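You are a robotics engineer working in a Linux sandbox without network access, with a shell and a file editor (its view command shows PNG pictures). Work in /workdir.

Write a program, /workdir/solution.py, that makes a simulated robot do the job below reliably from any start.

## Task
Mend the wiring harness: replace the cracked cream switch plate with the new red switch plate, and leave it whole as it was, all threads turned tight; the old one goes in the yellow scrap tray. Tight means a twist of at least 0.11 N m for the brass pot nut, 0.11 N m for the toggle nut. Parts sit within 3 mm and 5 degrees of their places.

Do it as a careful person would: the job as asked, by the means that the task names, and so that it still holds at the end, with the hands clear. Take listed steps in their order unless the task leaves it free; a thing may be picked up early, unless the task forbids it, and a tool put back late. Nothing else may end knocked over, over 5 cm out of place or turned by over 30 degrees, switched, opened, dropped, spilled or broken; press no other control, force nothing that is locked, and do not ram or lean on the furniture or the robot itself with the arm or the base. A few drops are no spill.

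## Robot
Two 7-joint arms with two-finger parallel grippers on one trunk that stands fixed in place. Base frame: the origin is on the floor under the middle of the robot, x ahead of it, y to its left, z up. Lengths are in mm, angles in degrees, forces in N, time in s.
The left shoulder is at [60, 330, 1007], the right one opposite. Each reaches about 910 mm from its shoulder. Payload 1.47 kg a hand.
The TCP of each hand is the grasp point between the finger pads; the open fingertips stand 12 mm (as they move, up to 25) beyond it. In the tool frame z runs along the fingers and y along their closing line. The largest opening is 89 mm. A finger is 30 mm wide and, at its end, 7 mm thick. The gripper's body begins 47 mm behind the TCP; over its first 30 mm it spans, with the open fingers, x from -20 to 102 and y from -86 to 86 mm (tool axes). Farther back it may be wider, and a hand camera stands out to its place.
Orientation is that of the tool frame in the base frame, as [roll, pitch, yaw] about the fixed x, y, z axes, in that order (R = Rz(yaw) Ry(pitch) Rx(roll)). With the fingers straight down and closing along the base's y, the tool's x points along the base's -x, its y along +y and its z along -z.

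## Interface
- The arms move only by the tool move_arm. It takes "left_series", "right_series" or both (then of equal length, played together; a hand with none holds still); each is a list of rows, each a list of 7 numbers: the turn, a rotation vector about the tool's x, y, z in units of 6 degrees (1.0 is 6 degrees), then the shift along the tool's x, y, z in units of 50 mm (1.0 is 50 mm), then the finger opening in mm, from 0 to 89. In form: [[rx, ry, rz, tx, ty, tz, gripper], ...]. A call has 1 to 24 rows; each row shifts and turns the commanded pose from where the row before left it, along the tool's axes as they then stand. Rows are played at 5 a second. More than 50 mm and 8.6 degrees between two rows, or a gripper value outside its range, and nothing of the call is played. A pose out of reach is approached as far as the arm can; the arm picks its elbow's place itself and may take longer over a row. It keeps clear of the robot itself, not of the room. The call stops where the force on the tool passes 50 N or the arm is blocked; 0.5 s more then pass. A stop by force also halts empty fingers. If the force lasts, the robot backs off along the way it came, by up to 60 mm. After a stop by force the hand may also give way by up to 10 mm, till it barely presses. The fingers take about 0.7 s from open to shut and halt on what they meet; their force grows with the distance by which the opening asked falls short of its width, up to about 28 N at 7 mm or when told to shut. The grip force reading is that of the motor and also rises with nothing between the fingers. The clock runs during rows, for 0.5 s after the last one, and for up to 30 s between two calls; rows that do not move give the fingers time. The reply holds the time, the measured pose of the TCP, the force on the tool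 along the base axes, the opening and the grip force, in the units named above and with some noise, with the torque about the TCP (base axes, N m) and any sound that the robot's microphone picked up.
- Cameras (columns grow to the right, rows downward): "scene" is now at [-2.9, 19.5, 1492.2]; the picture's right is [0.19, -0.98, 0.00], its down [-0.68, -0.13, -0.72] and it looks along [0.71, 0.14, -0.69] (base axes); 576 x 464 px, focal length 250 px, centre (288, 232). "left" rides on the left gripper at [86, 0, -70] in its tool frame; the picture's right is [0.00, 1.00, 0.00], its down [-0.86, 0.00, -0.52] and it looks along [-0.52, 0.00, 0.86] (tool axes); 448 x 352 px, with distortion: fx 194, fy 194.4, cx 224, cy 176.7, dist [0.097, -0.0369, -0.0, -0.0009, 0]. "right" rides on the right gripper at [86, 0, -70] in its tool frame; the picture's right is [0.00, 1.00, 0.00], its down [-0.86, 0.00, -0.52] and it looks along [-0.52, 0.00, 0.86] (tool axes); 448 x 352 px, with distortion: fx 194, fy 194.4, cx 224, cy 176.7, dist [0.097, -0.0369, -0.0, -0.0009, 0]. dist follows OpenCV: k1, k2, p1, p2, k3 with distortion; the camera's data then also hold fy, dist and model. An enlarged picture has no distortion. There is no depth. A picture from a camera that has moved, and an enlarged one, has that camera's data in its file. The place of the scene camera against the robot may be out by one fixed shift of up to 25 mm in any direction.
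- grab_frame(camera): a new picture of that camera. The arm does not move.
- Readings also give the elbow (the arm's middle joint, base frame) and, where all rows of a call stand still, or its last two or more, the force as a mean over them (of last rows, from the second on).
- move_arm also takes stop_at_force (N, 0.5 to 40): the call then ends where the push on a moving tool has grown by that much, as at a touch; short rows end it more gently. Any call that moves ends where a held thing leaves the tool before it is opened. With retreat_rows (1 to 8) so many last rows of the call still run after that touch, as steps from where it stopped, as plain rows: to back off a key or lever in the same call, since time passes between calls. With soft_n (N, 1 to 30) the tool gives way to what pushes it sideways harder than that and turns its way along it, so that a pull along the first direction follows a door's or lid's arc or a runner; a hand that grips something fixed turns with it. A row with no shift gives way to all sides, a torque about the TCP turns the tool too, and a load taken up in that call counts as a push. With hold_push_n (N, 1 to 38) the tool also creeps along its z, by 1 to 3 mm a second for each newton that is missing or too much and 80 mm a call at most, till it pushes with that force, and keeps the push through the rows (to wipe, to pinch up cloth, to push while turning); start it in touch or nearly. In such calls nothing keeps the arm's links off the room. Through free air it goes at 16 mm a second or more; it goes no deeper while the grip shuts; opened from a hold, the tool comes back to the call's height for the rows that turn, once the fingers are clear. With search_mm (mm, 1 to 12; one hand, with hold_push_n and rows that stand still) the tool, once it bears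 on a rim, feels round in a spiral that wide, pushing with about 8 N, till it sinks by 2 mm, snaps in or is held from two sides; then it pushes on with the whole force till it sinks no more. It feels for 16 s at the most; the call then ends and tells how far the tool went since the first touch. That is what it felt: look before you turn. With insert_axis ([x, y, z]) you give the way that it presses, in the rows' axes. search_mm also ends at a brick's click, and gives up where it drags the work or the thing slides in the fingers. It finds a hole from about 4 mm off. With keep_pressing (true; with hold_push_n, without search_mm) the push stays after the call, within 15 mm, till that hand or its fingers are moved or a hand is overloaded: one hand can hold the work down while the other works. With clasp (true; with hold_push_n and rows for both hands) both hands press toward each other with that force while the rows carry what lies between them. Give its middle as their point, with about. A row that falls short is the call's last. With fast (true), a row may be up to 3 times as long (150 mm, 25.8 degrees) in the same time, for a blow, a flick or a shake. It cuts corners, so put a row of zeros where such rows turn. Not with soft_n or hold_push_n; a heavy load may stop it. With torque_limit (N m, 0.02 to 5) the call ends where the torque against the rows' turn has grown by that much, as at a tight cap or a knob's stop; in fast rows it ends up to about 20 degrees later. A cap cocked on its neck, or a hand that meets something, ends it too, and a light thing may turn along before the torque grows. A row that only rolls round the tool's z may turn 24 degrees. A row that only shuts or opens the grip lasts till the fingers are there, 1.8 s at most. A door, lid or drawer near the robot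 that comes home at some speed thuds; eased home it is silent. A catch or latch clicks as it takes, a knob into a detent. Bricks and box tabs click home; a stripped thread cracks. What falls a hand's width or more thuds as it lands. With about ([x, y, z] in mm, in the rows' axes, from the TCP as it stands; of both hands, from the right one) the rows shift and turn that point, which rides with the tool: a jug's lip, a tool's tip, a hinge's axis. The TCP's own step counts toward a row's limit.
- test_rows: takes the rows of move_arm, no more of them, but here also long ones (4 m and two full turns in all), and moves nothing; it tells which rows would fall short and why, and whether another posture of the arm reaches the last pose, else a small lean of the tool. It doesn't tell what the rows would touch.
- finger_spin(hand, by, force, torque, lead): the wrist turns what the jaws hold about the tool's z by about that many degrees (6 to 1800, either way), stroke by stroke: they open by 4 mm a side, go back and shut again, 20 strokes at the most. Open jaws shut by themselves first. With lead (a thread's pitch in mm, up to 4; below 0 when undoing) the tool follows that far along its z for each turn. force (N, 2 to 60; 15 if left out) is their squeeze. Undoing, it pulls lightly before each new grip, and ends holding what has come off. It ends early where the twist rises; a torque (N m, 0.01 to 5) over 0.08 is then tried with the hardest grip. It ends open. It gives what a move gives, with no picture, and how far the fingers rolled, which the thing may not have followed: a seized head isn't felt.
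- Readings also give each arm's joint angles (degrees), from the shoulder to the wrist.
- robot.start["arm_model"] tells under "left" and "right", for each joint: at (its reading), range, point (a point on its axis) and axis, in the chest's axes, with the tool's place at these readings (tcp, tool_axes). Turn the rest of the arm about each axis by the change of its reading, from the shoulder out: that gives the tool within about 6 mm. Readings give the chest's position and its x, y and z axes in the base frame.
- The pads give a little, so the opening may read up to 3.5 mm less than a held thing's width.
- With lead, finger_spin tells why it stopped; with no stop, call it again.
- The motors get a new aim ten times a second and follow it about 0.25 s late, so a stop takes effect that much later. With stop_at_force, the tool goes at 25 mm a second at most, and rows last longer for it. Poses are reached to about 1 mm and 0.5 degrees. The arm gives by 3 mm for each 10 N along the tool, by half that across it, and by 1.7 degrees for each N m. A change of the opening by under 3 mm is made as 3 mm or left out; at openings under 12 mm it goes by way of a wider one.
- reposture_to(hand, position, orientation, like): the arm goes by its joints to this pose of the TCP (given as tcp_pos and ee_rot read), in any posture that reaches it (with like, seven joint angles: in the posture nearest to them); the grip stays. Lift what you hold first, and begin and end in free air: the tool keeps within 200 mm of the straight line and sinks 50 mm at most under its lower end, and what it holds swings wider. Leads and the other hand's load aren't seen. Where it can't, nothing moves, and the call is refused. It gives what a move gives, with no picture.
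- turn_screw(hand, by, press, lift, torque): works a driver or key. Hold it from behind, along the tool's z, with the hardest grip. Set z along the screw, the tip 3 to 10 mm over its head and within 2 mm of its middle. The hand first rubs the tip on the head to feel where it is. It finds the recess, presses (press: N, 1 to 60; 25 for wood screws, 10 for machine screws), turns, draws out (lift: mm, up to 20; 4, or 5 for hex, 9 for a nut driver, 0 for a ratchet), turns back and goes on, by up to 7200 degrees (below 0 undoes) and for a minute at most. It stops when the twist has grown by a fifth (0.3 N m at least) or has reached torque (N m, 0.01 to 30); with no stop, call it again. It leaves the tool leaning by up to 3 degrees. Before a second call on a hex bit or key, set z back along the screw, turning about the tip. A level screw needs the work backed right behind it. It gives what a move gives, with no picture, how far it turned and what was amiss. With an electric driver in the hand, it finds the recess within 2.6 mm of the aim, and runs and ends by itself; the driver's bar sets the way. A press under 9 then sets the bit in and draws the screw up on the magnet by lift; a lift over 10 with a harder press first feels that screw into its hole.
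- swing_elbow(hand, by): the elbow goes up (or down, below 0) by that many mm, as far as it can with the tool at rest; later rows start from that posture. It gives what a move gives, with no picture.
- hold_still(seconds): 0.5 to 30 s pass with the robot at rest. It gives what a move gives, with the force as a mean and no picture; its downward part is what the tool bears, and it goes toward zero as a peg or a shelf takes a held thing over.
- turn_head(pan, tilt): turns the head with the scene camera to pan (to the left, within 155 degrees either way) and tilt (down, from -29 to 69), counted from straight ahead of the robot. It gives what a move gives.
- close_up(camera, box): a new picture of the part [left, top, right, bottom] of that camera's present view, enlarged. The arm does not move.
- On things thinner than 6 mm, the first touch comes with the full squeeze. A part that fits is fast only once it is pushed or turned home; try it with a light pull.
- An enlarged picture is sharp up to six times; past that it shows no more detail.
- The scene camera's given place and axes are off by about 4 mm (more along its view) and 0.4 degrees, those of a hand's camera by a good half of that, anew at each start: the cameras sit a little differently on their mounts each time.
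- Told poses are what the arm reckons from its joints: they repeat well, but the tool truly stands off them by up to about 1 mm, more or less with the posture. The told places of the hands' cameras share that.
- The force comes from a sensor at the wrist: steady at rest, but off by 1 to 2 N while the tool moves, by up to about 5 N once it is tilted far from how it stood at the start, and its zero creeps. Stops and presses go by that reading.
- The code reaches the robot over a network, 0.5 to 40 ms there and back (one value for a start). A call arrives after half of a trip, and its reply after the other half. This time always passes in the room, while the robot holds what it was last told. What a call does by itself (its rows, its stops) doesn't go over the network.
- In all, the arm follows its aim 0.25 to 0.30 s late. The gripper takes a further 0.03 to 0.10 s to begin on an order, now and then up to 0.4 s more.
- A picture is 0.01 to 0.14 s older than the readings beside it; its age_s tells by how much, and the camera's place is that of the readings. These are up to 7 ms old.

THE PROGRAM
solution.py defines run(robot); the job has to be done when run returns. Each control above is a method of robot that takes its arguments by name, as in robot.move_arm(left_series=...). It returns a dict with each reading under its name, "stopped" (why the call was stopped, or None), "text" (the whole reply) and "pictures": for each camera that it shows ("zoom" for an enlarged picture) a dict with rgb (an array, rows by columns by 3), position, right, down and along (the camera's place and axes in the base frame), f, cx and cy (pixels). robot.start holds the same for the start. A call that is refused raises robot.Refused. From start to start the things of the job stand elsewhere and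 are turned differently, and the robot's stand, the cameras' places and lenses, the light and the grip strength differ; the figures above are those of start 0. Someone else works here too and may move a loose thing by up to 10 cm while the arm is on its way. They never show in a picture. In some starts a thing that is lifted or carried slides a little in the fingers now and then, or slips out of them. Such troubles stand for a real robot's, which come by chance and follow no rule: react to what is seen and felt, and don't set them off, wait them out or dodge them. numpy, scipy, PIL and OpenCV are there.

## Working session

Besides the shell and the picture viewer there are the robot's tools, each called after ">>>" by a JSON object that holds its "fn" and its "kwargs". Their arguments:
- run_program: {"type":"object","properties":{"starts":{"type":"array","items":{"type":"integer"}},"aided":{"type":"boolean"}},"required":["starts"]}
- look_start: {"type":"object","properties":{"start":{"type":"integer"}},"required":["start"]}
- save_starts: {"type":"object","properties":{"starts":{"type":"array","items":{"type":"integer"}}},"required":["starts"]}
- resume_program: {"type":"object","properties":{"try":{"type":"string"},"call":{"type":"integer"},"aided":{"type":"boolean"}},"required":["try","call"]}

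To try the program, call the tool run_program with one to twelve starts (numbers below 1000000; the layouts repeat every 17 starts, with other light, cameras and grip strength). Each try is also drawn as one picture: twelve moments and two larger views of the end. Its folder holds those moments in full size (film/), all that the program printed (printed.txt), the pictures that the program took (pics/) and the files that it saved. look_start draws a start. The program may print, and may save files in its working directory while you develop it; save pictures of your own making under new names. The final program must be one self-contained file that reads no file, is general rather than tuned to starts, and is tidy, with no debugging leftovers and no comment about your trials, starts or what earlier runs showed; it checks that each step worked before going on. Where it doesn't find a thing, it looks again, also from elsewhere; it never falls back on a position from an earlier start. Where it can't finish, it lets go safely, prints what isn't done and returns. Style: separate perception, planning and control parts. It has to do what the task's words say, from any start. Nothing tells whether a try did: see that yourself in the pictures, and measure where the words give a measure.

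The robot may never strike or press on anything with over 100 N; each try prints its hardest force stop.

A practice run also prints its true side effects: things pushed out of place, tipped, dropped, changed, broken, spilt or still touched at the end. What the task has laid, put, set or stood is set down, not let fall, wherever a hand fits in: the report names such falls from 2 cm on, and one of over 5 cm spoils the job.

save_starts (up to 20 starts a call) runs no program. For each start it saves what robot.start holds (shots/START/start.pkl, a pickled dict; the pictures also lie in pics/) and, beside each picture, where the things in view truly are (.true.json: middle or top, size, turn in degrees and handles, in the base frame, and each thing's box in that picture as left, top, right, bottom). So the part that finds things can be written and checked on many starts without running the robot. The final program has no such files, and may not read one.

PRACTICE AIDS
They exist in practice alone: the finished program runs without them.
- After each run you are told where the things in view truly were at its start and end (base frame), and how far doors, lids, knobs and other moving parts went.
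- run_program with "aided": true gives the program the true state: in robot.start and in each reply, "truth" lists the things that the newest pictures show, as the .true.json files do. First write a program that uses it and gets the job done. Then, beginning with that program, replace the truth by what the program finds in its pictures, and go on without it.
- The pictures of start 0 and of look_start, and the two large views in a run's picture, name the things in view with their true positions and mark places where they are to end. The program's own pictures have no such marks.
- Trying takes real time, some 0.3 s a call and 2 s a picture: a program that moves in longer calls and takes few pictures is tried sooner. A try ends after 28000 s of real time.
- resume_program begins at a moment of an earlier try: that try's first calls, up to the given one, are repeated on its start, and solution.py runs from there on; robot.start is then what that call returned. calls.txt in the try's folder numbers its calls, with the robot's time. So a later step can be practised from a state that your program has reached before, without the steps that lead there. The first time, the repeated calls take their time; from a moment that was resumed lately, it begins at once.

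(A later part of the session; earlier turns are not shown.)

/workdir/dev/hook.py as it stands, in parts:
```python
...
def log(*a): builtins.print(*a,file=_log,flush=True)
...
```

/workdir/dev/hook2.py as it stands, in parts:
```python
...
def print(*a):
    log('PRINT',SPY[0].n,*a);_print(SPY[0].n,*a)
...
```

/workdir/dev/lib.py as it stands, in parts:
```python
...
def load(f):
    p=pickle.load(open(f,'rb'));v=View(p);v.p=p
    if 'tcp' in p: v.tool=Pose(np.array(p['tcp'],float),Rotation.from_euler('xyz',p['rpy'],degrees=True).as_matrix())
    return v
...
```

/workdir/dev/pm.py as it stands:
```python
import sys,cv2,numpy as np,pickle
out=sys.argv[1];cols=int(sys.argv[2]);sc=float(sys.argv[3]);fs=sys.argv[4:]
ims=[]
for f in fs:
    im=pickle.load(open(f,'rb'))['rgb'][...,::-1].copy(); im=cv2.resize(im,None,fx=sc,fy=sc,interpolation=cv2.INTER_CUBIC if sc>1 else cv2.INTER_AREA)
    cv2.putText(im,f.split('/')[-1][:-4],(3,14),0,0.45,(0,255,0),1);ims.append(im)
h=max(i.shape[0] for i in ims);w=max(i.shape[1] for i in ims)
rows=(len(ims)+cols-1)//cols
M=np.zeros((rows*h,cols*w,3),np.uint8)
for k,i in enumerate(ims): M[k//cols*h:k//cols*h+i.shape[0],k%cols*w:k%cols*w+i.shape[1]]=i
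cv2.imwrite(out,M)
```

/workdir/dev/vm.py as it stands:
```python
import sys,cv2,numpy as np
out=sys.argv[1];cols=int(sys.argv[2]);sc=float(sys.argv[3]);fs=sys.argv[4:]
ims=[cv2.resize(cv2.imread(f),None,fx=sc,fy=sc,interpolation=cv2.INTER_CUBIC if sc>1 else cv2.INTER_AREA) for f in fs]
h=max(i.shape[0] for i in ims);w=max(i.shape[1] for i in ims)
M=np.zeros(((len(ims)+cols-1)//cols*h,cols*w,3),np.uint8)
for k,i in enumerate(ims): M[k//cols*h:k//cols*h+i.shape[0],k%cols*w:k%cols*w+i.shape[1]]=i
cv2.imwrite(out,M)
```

```bash
cd /workdir && cat > dev/f.sh <<'E'
#!/bin/bash
# f.sh run start from to
cut -c1-200 /workdir/runs/$1_start$2/log.txt | awk -v a=$3 -v b=$4 '/^[0-9]+ /{n=$1} n>=a&&n<=b' | sed 's/ {.stop_at_force.: / sf/; s/ j7 [-0-9.]*//; s/ Tz [-0-9.]*//'
E
chmod +x dev/f.sh; dev/f.sh 025 17 20 42; echo; dev/f.sh 025 23 42 62; python3 - <<'E'
import pickle,glob
for s,n in ((17,31),(23,53)):
    for f in sorted(glob.glob(f'/workdir/runs/025_start{s}/p*.pkl')):
        if n<=int(f[-8:-4])<n+15:
            print(f[-8:-4],[t for t in pickle.load(open(f,'rb'))['truth'] if 'knob' in t['name'] and t['centre'][2]<950])
E
```

```text
20 r7 sf4.0} t35 [590.0, -64.4, 982.1] [-179.8, 0.1, 90.4] F [0.1, -0.2, 0.3] op 28.9 0.0
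21 r1  t36 [590.1, -64.5, 982.1] [-179.8, 0.1, 90.4] F [0.2, -0.1, 0.4] op 18.9 27.5
22 r2  t37 [589.9, -64.8, 987.6] [-179.8, 0.2, 90.4] F [0.1, 0.0, -0.2] op 18.9 28.1
     >> heard: pop
     TRUTH domkno[590,-64,970]/-90/0
23 r6 sf8.0} t38 [589.8, -64.9, 1000.2] [-179.9, 0.1, 90.4] F [0.0, -0.2, -0.3] op 18.9 28.0
     TRUTH domkno[590,-64,982]/-90/0
24 r2 sf8.0} t40 [590.0, -64.8, 1006.8] [-179.8, 0.1, 90.4] F [0.0, -0.1, -0.4] op 18.9 27.6
     TRUTH domkno[590,-64,989]/-90/0
25 r8  t42 [597.7, -323.0, 1007.2] [-179.9, 0.1, 90.1] F [0.0, -0.2, 0.1] op 0.0 23.2
     >> stopped in row 8 (right hand): the held thing left the tool
     TRUTH domkno[657,-336,909]/-100/90
PRINT 25 take off a knob: it slipped out of the fingers
26 r1  t43 [597.8, -322.9, 1007.2] [-179.9, 0.1, 90.1] F [-0.1, -0.1, 0.2] op 8.1 0.1
27 r1  t44 [597.8, -322.9, 1007.2] [-179.9, 0.1, 90.1] F [-0.2, -0.1, 0.1] op 28.9 0.1
28 r10 sf5.0} t46 [597.6, -322.7, 960.0] [-179.9, 0.1, 90.1] F [0.0, -0.2, 0.1] op 28.9 0.0
29 pic right
  SEE sight_part search [ 590.65 -329.02  900.14] yaw 0.0 [0. 0. 0.] q0.05
30 r3  t48 [597.7, -322.8, 989.9] [-179.9, 0.1, 90.1] F [0.2, -0.5, 0.1] op 28.9 0.0
31 r2  t49 [597.1, -323.6, 1007.1] [-179.9, 0.1, 90.1] F [-0.1, 0.0, 0.1] op 28.9 0.0
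32 r3  t50 [597.4, -378.1, 1032.0] [-180.0, 0.2, 89.9] F [-0.2, -0.3, 0.3] op 88.8 0.1
33 pic right
34 r3  t52 [652.0, -332.9, 1007.2] [-179.9, 0.1, 90.2] F [0.0, -0.1, 0.3] op 29.7 0.0
35 r6 sf5.0} t54 [652.1, -331.9, 978.4] [-179.8, 0.1, 90.2] F [0.3, -0.2, 0.0] op 29.7 0.0
36 pic right
  SEE sight_part search [ 657.64 -323.86  916.67] yaw 0.0 [0. 0. 0.] q0.42
37 pic right
  SEE sight_part search [ 657.63 -324.17  916.51] yaw 0.0 [0. 0. 0.] q0.41
38 r3  t56 [652.3, -332.5, 1006.6] [-179.8, 0.1, 90.2] F [-0.2, -0.1, 0.0] op 29.2 0.1
39 r2  t57 [652.7, -332.2, 1007.2] [-179.8, 0.1, 90.2] F [0.0, -0.2, 0.2] op 29.7 0.1
40 r24  t62 [652.4, -325.5, 1023.8] [180.0, 0.2, -100.5] F [-0.2, -0.4, 0.2] op 88.8 0.0
41 r11  t65 [652.8, -323.1, 1030.7] [179.9, 0.2, -180.0] F [-0.3, 0.0, 0.3] op 88.8 0.1
42 pic right

42 r1  t64 [640.2, -60.5, 981.9] [180.0, 0.0, 89.8] F [1.6, 0.1, 0.0] op 18.8 27.6
43 r2  t64 [640.2, -60.6, 987.9] [-179.9, 0.0, 89.8] F [-0.1, 0.2, -1.2] op 18.8 27.6
     >> heard: pop
     TRUTH domkno[640,-60,970]/-90/0
44 r6 sf8.0} t66 [640.0, -60.6, 999.5] [-179.9, 0.0, 89.8] F [0.1, 0.0, -0.4] op 18.8 27.7
     TRUTH domkno[640,-60,982]/-90/0
45 r2 sf8.0} t67 [640.1, -60.7, 1006.8] [-179.9, 0.0, 89.8] F [0.1, 0.0, -0.5] op 18.8 27.9
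     TRUTH domkno[640,-60,989]/-90/0
46 r10  t70 [694.6, -375.3, 1006.9] [-179.9, 0.1, 89.8] F [0.1, 0.0, -0.2] op 18.8 27.5
     TRUTH domkno[695,-375,989]/-90/0
47 r12 sf5.0} t72 [694.7, -375.6, 969.3] [-179.8, 0.0, 89.8] F [0.1, -0.1, 0.1] op 0.0 21.8
     >> stopped in row 9 (right hand): the held thing left the tool
     TRUTH domkno[749,-352,909]/-61/89
PRINT 47 take off a knob: it slipped out of the fingers
48 r1  t73 [695.1, -375.7, 969.4] [-179.9, 0.0, 89.8] F [0.2, 0.0, 0.0] op 8.0 0.0
     TRUTH domkno[748,-351,909]/-61/90
49 r3  t74 [694.4, -375.7, 999.1] [-179.9, 0.1, 89.8] F [0.1, -0.1, -0.1] op 8.0 0.0
50 r2  t75 [694.3, -375.6, 1007.4] [-179.9, 0.1, 89.8] F [0.2, -0.1, -0.2] op 8.0 0.0
51 r1  t76 [694.3, -375.7, 1007.4] [-179.9, 0.1, 89.8] F [0.2, -0.3, 0.0] op 28.8 0.0
52 r10 sf5.0} t78 [694.6, -375.3, 959.9] [-179.8, 0.0, 89.8] F [0.2, -0.1, 0.3] op 28.8 0.0
53 pic right
  SEE sight_part search [ 689.74 -374.2   900.12] yaw 0.0 [0. 0. 0.] q0.04
54 r3  t80 [694.5, -375.2, 989.9] [-179.9, 0.0, 89.8] F [0.2, 0.0, -0.2] op 28.8 0.1
55 r2  t81 [694.8, -375.3, 1007.2] [-179.9, 0.1, 89.8] F [0.3, -0.1, 0.0] op 28.8 0.0
56 r3  t82 [694.6, -430.4, 1032.1] [179.9, 0.2, 90.0] F [0.3, 0.2, 0.0] op 88.8 0.1
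57 pic right
58 r3  t84 [647.9, -372.1, 1006.8] [-180.0, 0.2, 90.0] F [0.2, 0.1, 0.0] op 28.8 0.1
59 r6 sf5.0} t86 [647.8, -371.7, 977.7] [-180.0, 0.2, 90.0] F [0.2, 0.1, 0.3] op 28.8 0.0
60 pic right
  SEE sight_part search [ 643.52 -362.41  917.06] yaw 0.0 [0. 0. 0.] q0.56
61 r3  t87 [648.7, -371.7, 1007.2] [-180.0, 0.2, 90.0] F [0.3, 0.1, -0.3] op 28.8 0.0
62 r2  t88 [648.8, -371.8, 1007.1] [-180.0, 0.2, 90.0] F [0.3, 0.0, -0.2] op 28.8 0.1
0033 [{'name': 'dome knob', 'centre': [657.0, -336.0, 909.0], 'size': [19.0, 19.0, 18.0], 'yaw': -100.0, 'tilt': 90, 'foot_top_z': [898.0, 921.0]}]
0036 [{'name': 'dome knob', 'centre': [657.0, -336.0, 909.0], 'size': [19.0, 19.0, 18.0], 'yaw': -100.0, 'tilt': 90, 'foot_top_z': [898.0, 921.0]}]
0037 [{'name': 'dome knob', 'centre': [657.0, -336.0, 909.0], 'size': [19.0, 19.0, 18.0], 'yaw': -100.0, 'tilt': 90, 'foot_top_z': [898.0, 921.0]}]
0042 [{'name': 'dome knob', 'centre': [657.0, -336.0, 909.0], 'size': [19.0, 19.0, 18.0], 'yaw': -100.0, 'tilt': 90, 'foot_top_z': [898.0, 921.0]}]
0053 [{'name': 'dome knob', 'centre': [748.0, -351.0, 909.0], 'size': [19.0, 19.0, 18.0], 'yaw': -61.0, 'tilt': 90, 'foot_top_z': [898.0, 921.0]}, {'name': 'dome knob', 'centre': [644.0, -375.0, 909.0], 'size': [19.0, 19.0, 18.0], 'yaw': -90.0, 'tilt': 0, 'foot_top_z': [900.0, 918.0]}]
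0057 [{'name': 'dome knob', 'centre': [748.0, -351.0, 909.0], 'size': [19.0, 19.0, 18.0], 'yaw': -61.0, 'tilt': 90, 'foot_top_z': [898.0, 921.0]}, {'name': 'dome knob', 'centre': [644.0, -375.0, 909.0], 'size': [19.0, 19.0, 18.0], 'yaw': -90.0, 'tilt': 0, 'foot_top_z': [900.0, 918.0]}]
0060 [{'name': 'dome knob', 'centre': [748.0, -351.0, 909.0], 'size': [19.0, 19.0, 18.0], 'yaw': -61.0, 'tilt': 90, 'foot_top_z': [898.0, 921.0]}, {'name': 'dome knob', 'centre': [644.0, -375.0, 909.0], 'size': [19.0, 19.0, 18.0], 'yaw': -90.0, 'tilt': 0, 'foot_top_z': [900.0, 918.0]}]
0066 [{'name': 'dome knob', 'centre': [748.0, -351.0, 909.0], 'size': [19.0, 19.0, 18.0], 'yaw': -61.0, 'tilt': 90, 'foot_top_z': [898.0, 921.0]}, {'name': 'dome knob', 'centre': [644.0, -375.0, 909.0], 'size': [19.0, 19.0, 18.0], 'yaw': -90.0, 'tilt': 0, 'foot_top_z': [900.0, 918.0]}]
```

```bash
cd /workdir && dev/f.sh 025 18 389 402; echo; dev/f.sh 025 21 365 392;  echo; dev/f.sh 025 21 441 450; python3 dev/vm.py /tmp/m.png 3 1.2 runs/025_start17/v0036.jpg runs/025_start23/v0060.jpg  runs/025_start21/v0375.jpg; python3 dev/pm.py /tmp/m2.png 3 1.2 runs/025_start17/p0033.pkl runs/025_start17/p0042.pkl runs/025_start23/p0057.pkl; ls runs/025_start21/v03[6-9]*
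```

```text
389 r11  t603 [437.0, -20.5, 1007.7] [180.0, -0.1, 89.9] F [0.0, 0.0, -1.0] op 25.2 28.4
     TRUTH drewas[437,-21,984]/-107/1
390 pic right
  SEE look held_pose [-0.   -0.04 25.24] yaw 180.0 [0.94 0.11 0.  ] q0.92
  SEE sight_post search [437.58 -10.69 944.54] yaw 89.8 [0. 0. 0.] q0.87
391 r2  t604 [437.0, -9.8, 1007.4] [-179.3, 0.3, 89.9] F [-0.5, 0.0, -0.6] op 25.2 28.4
     TRUTH drewas[437,-11,984]/-107/1
392 r reposture_to  t605 [438.3, -11.4, 1007.2] [-179.2, 0.3, 89.8] F [-0.5, -0.2, -0.6] op 25.2 27.9
     TRUTH drewas[438,-12,984]/-107/1
393 r9 sf3.0} t606 [437.4, -10.4, 991.5] [-179.2, 0.4, 89.8] F [-0.3, -0.2, -0.7] op 0.0 20.2
     >> stopped in row 6 (right hand): the held thing left the tool
     TRUTH drewas[361,-4,902]/-94/0
PRINT 393 put back a washer: it slipped out of the fingers
394 r1  t607 [437.5, -10.4, 991.9] [-179.2, 0.4, 89.8] F [-0.3, -0.1, -0.8] op 8.0 0.0
395 r2  t608 [437.4, -10.3, 1007.7] [-179.2, 0.3, 89.8] F [-0.3, 0.4, -1.1] op 8.0 0.0
396 r2  t609 [437.3, -10.4, 1007.3] [-179.2, 0.4, 89.8] F [-0.2, 0.4, -1.1] op 8.0 0.2
397 r2  t610 [437.4, -11.0, 1007.4] [-179.9, 0.1, 89.9] F [-0.2, 0.2, -1.3] op 36.0 0.1
398 pic right
  SEE sight_part search [425.51 -22.02 900.15] yaw 0.0 [0. 0. 0.] q0.12
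399 r3  t611 [436.9, -66.1, 1032.5] [180.0, 0.1, 89.8] F [-0.5, 0.5, -0.8] op 88.8 0.1
400 pic right
401 r13  t614 [362.1, -3.4, 1007.1] [-179.8, 0.0, -179.9] F [-0.5, -0.2, -0.9] op 35.6 0.0
402 pic right
  SEE sight_part search [360.65  -3.95 900.92] yaw 0.0 [0. 0. 0.] q0.97

365 r4 sf8.0} t574 [464.0, -336.1, 955.2] [-179.9, 0.0, 90.1] F [-0.1, 0.0, 0.1] op 25.9 27.8
     TRUTH drewas[464,-336,934]/-87/6
366 r3  t576 [463.9, -335.9, 985.5] [-179.9, 0.0, 90.1] F [0.0, 0.0, 0.2] op 25.9 28.3
     TRUTH drewas[464,-336,964]/-87/6
367 r2  t577 [463.9, -334.9, 1007.5] [-179.9, 0.0, 90.1] F [-0.2, 0.0, 0.0] op 25.9 27.7
     TRUTH drewas[464,-335,986]/-87/6
368 r7  t578 [486.8, -148.1, 1007.4] [-179.8, 0.2, 90.1] F [-0.1, 0.2, 0.2] op 0.0 22.5
     >> stopped in row 6 (right hand): the held thing left the tool
     TRUTH drewas[502,-231,910]/-141/180
PRINT 368 put back a washer: it slipped out of the fingers
369 r1  t579 [487.2, -148.2, 1007.8] [-179.8, 0.1, 90.1] F [-0.1, -0.1, 0.0] op 7.9 0.0
370 r2  t580 [487.4, -148.3, 1006.8] [-179.8, 0.1, 90.1] F [0.0, 0.2, 0.1] op 36.0 0.1
371 pic right
  SEE sight_part search [ 490.65 -135.47  899.5 ] yaw 0.0 [0. 0. 0.] q0.24
372 r3  t581 [486.9, -202.7, 1032.5] [179.8, 0.1, 90.0] F [0.1, 0.1, -0.1] op 88.8 0.0
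373 pic right
374 r2  t583 [502.1, -223.9, 1007.2] [-179.9, 0.2, 89.9] F [0.0, 0.0, 0.0] op 35.5 0.1
375 r6 sf5.0} t585 [502.0, -224.1, 977.7] [-179.8, 0.2, 89.9] F [0.1, 0.0, 0.0] op 35.5 0.0
376 pic right
  SEE sight_part search [ 502.74 -226.9   913.33] yaw 0.0 [0. 0. 0.] q0.83
377 r2  t586 [502.9, -227.1, 977.9] [-179.9, 0.2, 89.9] F [0.2, 0.1, 0.0] op 35.5 0.0
378 r reposture_to  t587 [502.8, -227.0, 978.0] [-179.9, 0.2, 89.9] F [0.1, 0.0, 0.0] op 35.5 0.1
379 r13 sf3.0} t590 [502.6, -227.2, 944.5] [-179.9, 0.2, 89.9] F [-0.3, 0.0, 1.0] op 35.5 0.1
     >> stopped in row 13 (right hand): touch
PRINT 379 put back a washer: the fingers do not get down round the washer
380 r1  t591 [502.6, -227.2, 944.4] [-179.9, 0.2, 89.9] F [0.0, 0.0, 0.0] op 43.6 0.2
381 r3  t592 [502.4, -227.3, 974.2] [180.0, 0.2, 89.9] F [0.0, 0.0, -0.1] op 43.6 0.1
382 r2  t593 [502.8, -227.3, 1007.2] [-179.9, 0.2, 89.9] F [0.1, 0.2, 0.0] op 43.6 0.0
383 r13  t596 [502.8, -226.7, 1006.9] [180.0, 0.0, -0.2] F [-0.1, 0.1, -0.1] op 35.5 0.0
384 r7 sf5.0} t598 [502.9, -226.8, 973.1] [180.0, 0.1, -0.1] F [0.0, 0.2, -0.2] op 35.5 0.0
385 pic right
  SEE sight_part search [ 502.95 -230.97  908.31] yaw 0.0 [0. 0. 0.] q0.91
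386 r2  t600 [502.7, -230.9, 973.2] [180.0, 0.0, -0.1] F [0.1, 0.1, 0.0] op 35.5 0.1
387 r reposture_to  t600 [502.8, -230.8, 973.3] [180.0, 0.0, -0.1] F [0.0, 0.1, 0.0] op 35.5 0.0
388 r13 sf3.0} t603 [503.5, -230.7, 935.4] [180.0, 0.0, -0.1] F [0.0, 0.0, 0.3] op 35.5 0.0
389 r7 sf2.0} t605 [503.2, -230.5, 932.4] [180.0, 0.0, -0.1] F [-0.1, 0.1, 0.4] op 35.5 0.1
     >> stopped in row 5 (right hand): touch
390 r1  t606 [503.2, -230.7, 933.5] [180.0, 0.0, -0.1] F [0.1, 0.2, 0.0] op 35.5 0.0
391 r1  t607 [503.2, -230.7, 933.4] [180.0, 0.0, -0.1] F [0.1, 0.0, -0.1] op 25.6 27.3
     TRUTH drewas[502,-231,912]/-140/176
392 r6 sf8.0} t608 [503.0, -230.7, 945.6] [180.0, 0.0, -0.1] F [0.1, 0.2, 0.0] op 25.6 28.0
     TRUTH drewas[502,-231,924]/-140/176

441 r6 sf8.0} t677 [602.0, -375.6, 938.4] [179.9, -0.1, 90.2] F [-0.2, 0.2, 0.0] op 15.6 27.7
     TRUTH potnut[602,-376,915]/-67/0
442 r4 sf8.0} t679 [602.3, -375.8, 955.8] [179.9, -0.1, 90.2] F [-0.1, 0.2, 0.0] op 15.6 27.5
     TRUTH potnut[602,-376,933]/-67/0
443 r3  t680 [602.3, -375.8, 985.6] [179.9, -0.1, 90.2] F [-0.1, 0.1, -0.1] op 15.6 27.9
     TRUTH potnut[602,-376,962]/-67/0
444 r2  t681 [602.2, -375.8, 1006.8] [179.9, -0.1, 90.2] F [-0.2, 0.0, 0.2] op 0.0 23.1
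     >> stopped in row 2 (right hand): the held thing left the tool
     TRUTH potnut[604,-376,902]/-67/0
PRINT 444 put back a brass pot nut: it slipped out of the fingers
445 r1  t682 [602.1, -375.8, 1006.7] [179.9, -0.1, 90.2] F [-0.3, -0.1, 0.2] op 7.9 0.0
446 r1  t683 [602.1, -375.8, 1006.8] [179.9, -0.1, 90.2] F [-0.3, -0.1, 0.1] op 26.8 0.2
447 r10 sf5.0} t685 [602.3, -375.6, 959.7] [-180.0, -0.1, 90.2] F [-0.2, 0.0, 0.2] op 26.8 0.0
448 pic right
  SEE sight_part search [ 604.37 -375.51  900.03] yaw 0.0 [0. 0. 0.] q0.95
449 r2  t686 [604.1, -375.6, 959.8] [179.9, -0.1, 90.2] F [-0.3, 0.0, 0.2] op 26.8 0.1
450 r reposture_to  t687 [604.0, -375.6, 959.6] [179.9, -0.1, 90.2] F [-0.4, 0.0, 0.2] op 26.8 0.0
runs/025_start21/v0371.jpg
runs/025_start21/v0376.jpg
runs/025_start21/v0385.jpg
runs/025_start21/v0397.jpg[ WARN:0@0.031] global loadsave.cpp:275 findDecoder imread_('runs/025_start21/v0375.jpg'): can't open/read file: check file path/integrity
Traceback (most recent call last):
  File "/workdir/dev/vm.py", line 3, in <module>
    ims=[cv2.resize(cv2.imread(f),None,fx=sc,fy=sc,interpolation=cv2.INTER_CUBIC if sc>1 else cv2.INTER_AREA) for f in fs]
         ~~~~~~~~~~^^^^^^^^^^^^^^^^^^^^^^^^^^^^^^^^^^^^^^^^^^^^^^^^^^^^^^^^^^^^^^^^^^^^^^^^^^^^^^^^^^^^^^^^^^
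cv2.error: OpenCV(4.12.0) /io/opencv/modules/imgproc/src/resize.cpp:4208: error: (-215:Assertion failed) !ssize.empty() in function 'resize'
```

View /tmp/m2.png

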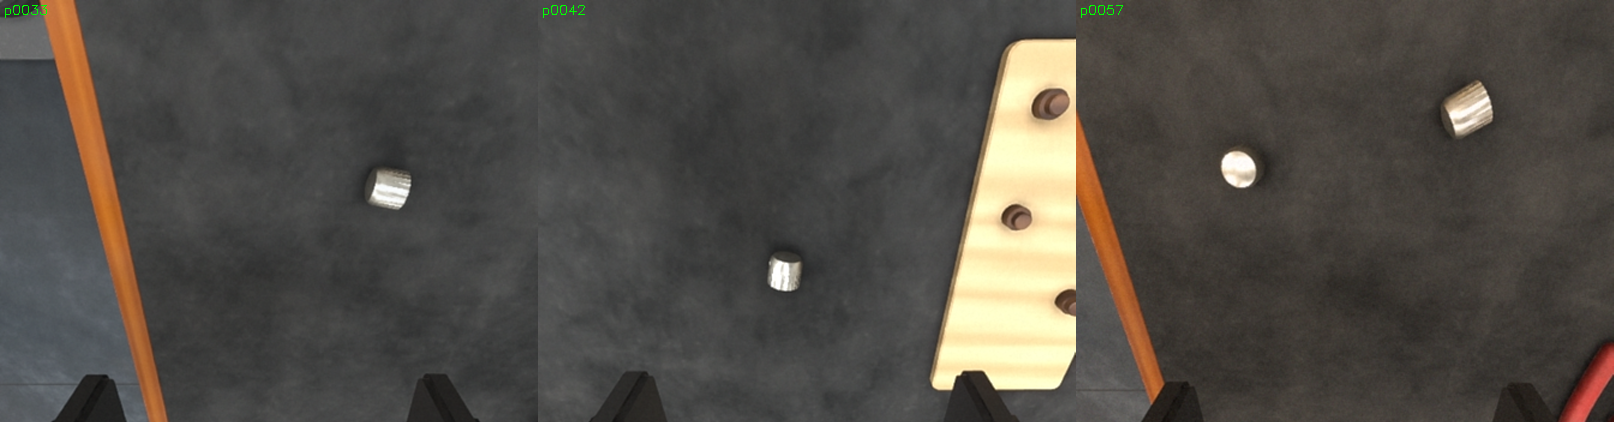

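```bash
cd /workdir && wc -l src/*.py && cat src/00_head.py src/10_geom.py src/20_perc.py
```

```text
   23 src/00_head.py
  115 src/10_geom.py
  229 src/20_perc.py
   96 src/22_things.py
  149 src/24_cams.py
  266 src/30_ctrl.py
  198 src/40_plan.py
  558 src/42_job.py
 1634 total
"""Replaces the cracked switch plate of a wiring harness with the new one.

Lengths are in mm, angles in degrees, forces in N, torques in N m; places are in the robot's base frame.
The file has four parts: geometry, perception, control and planning.
"""
import itertools
import math
from dataclasses import dataclass, field

import cv2
import numpy as np
from scipy import ndimage
from scipy.spatial import ConvexHull
from scipy.spatial.transform import Rotation


class Fault(Exception):
    """A step did not work."""


class Slipped(Fault):
    """The held part is no longer in the fingers."""


# ======================================================================================================
# Geometry
# ======================================================================================================

UP = np.array([0.0, 0.0, 1.0])
SHOULDERS = {"left": np.array([60.0, 330.0, 1007.0]), "right": np.array([60.0, -330.0, 1007.0])}
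ARM_LENGTH = 649.0                  # shoulder to wrist centre, stretched
WRIST_BACK, WRIST_SIDE = 247.0, 76.0  # wrist centre behind and beside the TCP
WIDE_OPEN = 89.0


def turn(vector):
    """The rotation matrix of a rotation vector in degrees."""
    return Rotation.from_rotvec(np.radians(vector)).as_matrix()


def turn_vector(matrix):
    return np.degrees(Rotation.from_matrix(matrix).as_rotvec())


def yawed(degrees):
    return turn([0.0, 0.0, degrees])


def wrap(degrees, period=360.0):
    return (degrees + period / 2) % period - period / 2


def unit(vector):
    return vector / np.linalg.norm(vector, axis=-1, keepdims=True)


def at(xy, z):
    return np.array([xy[0], xy[1], z], float)


def bearing(vector):
    return math.degrees(math.atan2(vector[1], vector[0]))


def downward(heading, lean=0.0):
    """Tool axes with the fingers down and the camera looking along a heading, leant about the closing line."""
    return yawed(heading) @ turn([0.0, lean, 0.0]) @ np.diag([-1.0, 1.0, -1.0])


def heading_of(axes):
    return bearing(axes[:, 1]) - 90.0


def tip_length(opening):
    """How far the fingertips stand beyond the TCP: the fingers swing on 55 mm links."""
    return math.sqrt(55.0 ** 2 - (opening / 2 - 9.0) ** 2) - 30.0


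def reach_margin(side, position, axes):
    """How much farther the arm could stretch at this pose of the TCP."""
    wrist = position - WRIST_BACK * axes[:, 2] - SHOULDERS[side]
    along = wrist @ axes[:, 2]
    across = np.linalg.norm(wrist - along * axes[:, 2])
    return ARM_LENGTH - math.hypot(across - WRIST_SIDE, along)


def wrist_roll(side, position, heading):
    """About how far the wrist is rolled clockwise from the middle of its range."""
    return wrap(bearing(position - SHOULDERS[side]) - heading - 180.0)


def within_reach(side, position, axes, margin=15.0):
    """The position, drawn toward the shoulder as far as needed."""
    position = np.array(position, float)
    inward = unit(at(SHOULDERS[side] - position, 0.0))
    while reach_margin(side, position, axes) < margin:
        position += 2.0 * inward
    return position


@dataclass
class Pose:
    pos: np.ndarray
    axes: np.ndarray = field(default_factory=lambda: np.eye(3))

    def place(self, points):
        """From the thing's own frame to the outer one."""
        return self.pos + np.asarray(points, float) @ self.axes.T

    def local(self, points):
        return (np.asarray(points, float) - self.pos) @ self.axes

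    def carrying(self, inner):
        return Pose(self.place(inner.pos), self.axes @ inner.axes)

    def seen_from(self, frame):
        return Pose(frame.local(self.pos), frame.axes.T @ self.axes)

    def inverse(self):
        return Pose(np.zeros(3)).seen_from(self)

    def raised(self, height):
        return Pose(self.pos + height * UP, self.axes)

    def turned(self, degrees):
        return Pose(self.pos, self.axes @ yawed(degrees))

    def nudged(self, change):
        """Shifted and turned along and about its own axes."""
        return Pose(self.place(change[:3]), self.axes @ turn(change[3:]))

    @property
    def yaw(self):
        return bearing(self.axes[:, 0])

    @property
    def tilt(self):
        return math.degrees(math.acos(np.clip(self.axes[2, 2], -1.0, 1.0)))


# ======================================================================================================
# Perception: matching shapes to the edges in a picture
# ======================================================================================================

def circle(radius, z, x=0.0, corners=48):
    angle = np.linspace(0.0, 2 * math.pi, corners, endpoint=False)
    return np.stack([x + radius * np.cos(angle), radius * np.sin(angle), np.full(corners, float(z))], axis=1)


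def rounded_rectangle(length, width, radius, z):
    points = circle(radius, z) @ yawed(3.75).T
    points[:, :2] += np.sign(points[:, :2]) * [length / 2 - radius, width / 2 - radius]
    return points


def spaced(loop, spacing):
    """Evenly spaced points along a closed line, and its directions there."""
    sides = np.roll(loop, -1, axis=0) - loop
    ends = np.cumsum(np.linalg.norm(sides, axis=1))
    marks = np.linspace(0.0, ends[-1], max(16, int(ends[-1] / spacing)), endpoint=False)
    side = np.searchsorted(ends, marks, side="right")
    return loop[side] + sides[side] - unit(sides[side]) * (ends[side] - marks)[:, None], unit(sides[side])


@dataclass
class Shape:
    """Convex bodies and sharp rims, as (points, is a body). A body hides what is listed before it."""
    layers: list = field(default_factory=list)

    def __add__(self, other):
        return Shape(self.layers + other.layers)

    def placed(self, pose):
        return Shape([(pose.place(points), solid) for points, solid in self.layers])

    @property
    def bodies(self):
        return [points for points, solid in self.layers if solid]

    @property
    def corners(self):
        return np.vstack([points for points, _ in self.layers])

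    def gaps(self, points):
        """About how far each point lies outside the bodies."""
        planes = [ConvexHull(body).equations for body in self.bodies]
        return np.min([(points @ plane[:, :3].T + plane[:, 3]).max(axis=-1) for plane in planes], axis=0)

    def contour(self, eye, spacing):
        """Points along the edges that are seen from the eye, with their directions."""
        along = unit(self.corners.mean(axis=0) - eye)
        across = np.linalg.svd(along[None])[2][1:]
        flatten = lambda points: 1000 * (points - eye) @ across.T / ((points - eye) @ along)[:, None]
        points, directions = np.zeros((0, 3)), np.zeros((0, 3))
        for loop, solid in self.layers:
            if solid:
                loop = loop[cv2.convexHull(flatten(loop).astype(np.float32), returnPoints=False)[:, 0]]
                planes = ConvexHull(flatten(loop)).equations
                seen = (flatten(points) @ planes[:, :2].T + planes[:, 2]).max(axis=1) > 2.0
                points, directions = points[seen], directions[seen]
            points, directions = map(np.vstack, zip((points, directions), spaced(loop, spacing)))
        return points, directions


def slab(length, width, radius, bottom, top):
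    return Shape([(np.vstack([rounded_rectangle(length, width, radius, z) for z in (bottom, top)]), True)])


def lathed(*profile):
    """A round body, from the (radius, height) corners of its profile."""
    return Shape([(np.vstack([circle(radius, z) for radius, z in profile]), True)])


def rim(points):
    return Shape([(points, False)])


class View:
    """A picture with the place of its camera."""

    def __init__(self, picture):
        self.rgb = np.asarray(picture["rgb"], np.float32)
        self.eye = Pose(np.array(picture["position"], float),
                        np.array([picture[name] for name in ("right", "down", "along")], float).T)
        self.focal, self.centre = picture["f"], np.array([picture["cx"], picture["cy"]], float) - 0.5
        self.size = np.array(self.rgb.shape[1::-1])
        self.free = np.pad(np.ones(self.size[::-1] - 4, np.uint8), 2)
        self.fields = {}

    def project(self, points):
        local = self.eye.local(points)
        return self.centre + self.focal * local[..., :2] / np.maximum(local[..., 2:], 1.0)

    def at_height(self, points, z):
        """Where things that show at these points stand if their height is known."""
        rays = points - self.eye.pos
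        return self.eye.pos + rays * (z - self.eye.pos[2]) / rays[..., 2:]

    def pixel_size(self, point):
        return max(self.eye.local(point)[2], 20.0) / self.focal

    def hide(self, shape):
        """Leaves out of all matching what lies behind a shape."""
        for body in shape.bodies:
            cv2.fillConvexPoly(self.free, cv2.convexHull(self.project(body).round().astype(np.int32)), 0)

    def shows(self, pixels):
        index = np.clip(np.round(pixels), 0, self.size - 1).astype(int)
        return self.free[index[..., 1], index[..., 0]] > 0

    @staticmethod
    def sample(image, pixels):
        pixels = pixels.astype(np.float32)
        return cv2.remap(image, pixels[..., 0], pixels[..., 1], cv2.INTER_LINEAR)

    def edge_lines(self, shape, pose, spacing):
        """The shape's contour points in its own frame, their pixels and the normals there."""
        points, directions = shape.contour(pose.local(self.eye.pos), spacing * self.pixel_size(pose.pos))
        pixels = self.project(pose.place(points))
        along = unit(self.project(pose.place(points + 0.1 * directions)) - pixels + 1e-9)
        return points, pixels, along[:, ::-1] * [1.0, -1.0]

    def edge_field(self, blur):
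        """The direction of the edges as a doubled angle, of length near one on any clear edge, however faint."""
        if blur not in self.fields:
            smooth = cv2.GaussianBlur(self.rgb, None, blur)
            dx, dy = cv2.Sobel(smooth, -1, 1, 0), cv2.Sobel(smooth, -1, 0, 1)
            xx, yy, xy = (dx * dx).sum(axis=2), (dy * dy).sum(axis=2), (dx * dy).sum(axis=2)
            texture = 6.0 * np.percentile(xx + yy, 35) + 30.0
            self.fields[blur] = np.dstack([xx - yy, 2 * xy]) * (self.free / (xx + yy + texture))[..., None]
        return self.fields[blur]

    def agreement(self, pixels, normals, blur=1.0):
        """How well the edges run along contours, up to one. The last but one axis runs along a contour."""
        doubled = np.stack([normals[:, 0] ** 2 - normals[:, 1] ** 2, 2 * normals[:, 0] * normals[:, 1]], axis=-1)
        shown = np.maximum(self.shows(pixels).sum(axis=-1), 0.4 * len(normals))
        return (self.sample(self.edge_field(blur), pixels) * doubled).sum(axis=(-1, -2)) / shown

    def nearest_edges(self, pixels, normals, reach):
        """How far along each normal the nearest clear edge lies; NaN where there is none."""
        steps = np.arange(-reach - 1.0, reach + 1.01, 0.5)
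        lines = pixels[:, None] + steps[:, None] * normals[:, None]
        aside = normals[:, None, ::-1] * [1.0, -1.0]
        smooth = cv2.GaussianBlur(self.rgb, None, 0.7)
        colours = sum(self.sample(smooth, lines + k * aside) for k in (-1.5, 0.0, 1.5)) / 3
        slope = np.linalg.norm(colours[:, 2:] - colours[:, :-2], axis=2)
        before, here, after = slope[:, :-2], slope[:, 1:-1], slope[:, 2:]
        peaks = (here >= before) & (here > after) & (here > 1.5 + 0.02 * colours.mean(axis=(1, 2))[:, None])
        offsets = steps[2:-2] + 0.25 * (before - after) / np.minimum(before - 2 * here + after, -1e-6)
        merit = np.where(peaks, np.sqrt(here) * np.exp(-(steps[2:-2] / reach) ** 2), 0.0)
        best = merit.argmax(axis=1)
        return np.where(peaks.any(axis=1) & self.shows(pixels), offsets[np.arange(len(best)), best], np.nan)


@dataclass
class Match:
    pose: Pose
    quality: float


def rate(view, shape, pose):
    _, pixels, normals = view.edge_lines(shape, pose, 3.0)
    return Match(pose, float(view.agreement(pixels[None], normals)[0]))


def ranked(matches):
    return sorted(matches, key=lambda match: -match.quality)


def scan(view, shape, poses, reach, step):
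    """Slides a shape in its own plane round each of the poses, and returns the places where it matches well."""
    ticks = step * np.arange(-round(reach / step), round(reach / step) + 1)
    shifts = np.array([[x, y, 0.0] for x in ticks for y in ticks])
    matches = []
    for pose in poses:
        points, _, normals = view.edge_lines(shape, pose, 4.0)
        blur = round(max(0.8, 0.4 * step / view.pixel_size(pose.pos)) * 2) / 2
        moved = shifts @ pose.axes.T
        agreement = view.agreement(view.project(pose.place(points) + moved[:, None]), normals, blur)
        peaks = np.flatnonzero(agreement == ndimage.maximum_filter(agreement.reshape(len(ticks), -1), 5).ravel())
        matches += ranked(Match(Pose(pose.pos + moved[k], pose.axes), float(agreement[k])) for k in peaks)[:3]
    return ranked(matches)


def align(views, shape, poses, leeway, reach=5.0):
    """Finds the change that lays a shape's contours on the edges in several pictures.

    poses(change) gives the shape's pose for each view; leeway tells how large each part of the change may be.
    """
    leeway = np.asarray(leeway, float)
    change, ones = np.zeros(len(leeway)), np.eye(len(leeway))
    for width in (reach, reach, 0.6 * reach + 0.8, 2.5, 2.0, 2.0):
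        varied = [poses((change + 0.01 * one) * leeway) for one in ones]
        offsets, slopes = [], []
        for k, (view, pose) in enumerate(zip(views, poses(change * leeway))):
            points, pixels, normals = view.edge_lines(shape, pose, 3.0)
            offsets.append(view.nearest_edges(pixels, normals, width))
            slopes.append(np.stack([((view.project(other[k].place(points)) - pixels) * normals).sum(axis=1) / 0.01
                                    for other in varied], axis=1))
        found = np.isfinite(np.concatenate(offsets))
        offsets, slopes = np.concatenate(offsets)[found], np.vstack(slopes)[found]
        step = np.zeros(len(leeway))
        for scale in np.geomspace(0.6 * width, 0.25 * width, 5):
            weights = 0.5 / (1 + ((offsets - slopes @ step) / scale) ** 2) ** 2
            step = np.linalg.solve(slopes.T @ (weights[:, None] * slopes) + ones, slopes.T @ (weights * offsets) - change)
        change += step
    return change * leeway


def fit(view, shape, pose, leeway, reach=5.0):
    """Corrects a pose that may be off by the leeway along and about its own axes."""
    return rate(view, shape, pose.nudged(align([view], shape, lambda change: [pose.nudged(change)], leeway, reach)))


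def candidates(view, shape, poses, reach, step, leeway, most=6):
    """The best few matches within reach of any of the poses."""
    count = math.ceil(reach / (12 * step))
    ticks = (2 * np.arange(count) + 1 - count) * reach / count
    tiles = [pose.nudged([x, y, 0, 0, 0, 0]) for pose in poses for x in ticks for y in ticks]
    rough = scan(view, shape, tiles, reach / count, step)[:most]
    pixels = float(np.clip(1.5 * step / view.pixel_size(poses[0].pos), 4.0, 10.0))
    return ranked(fit(view, shape, match.pose, leeway, pixels) for match in rough
                  if match.quality >= rough[0].quality - 0.25)


def search(view, shape, poses, reach, step, leeway):
    return candidates(view, shape, poses, reach, step, leeway)[0]
```

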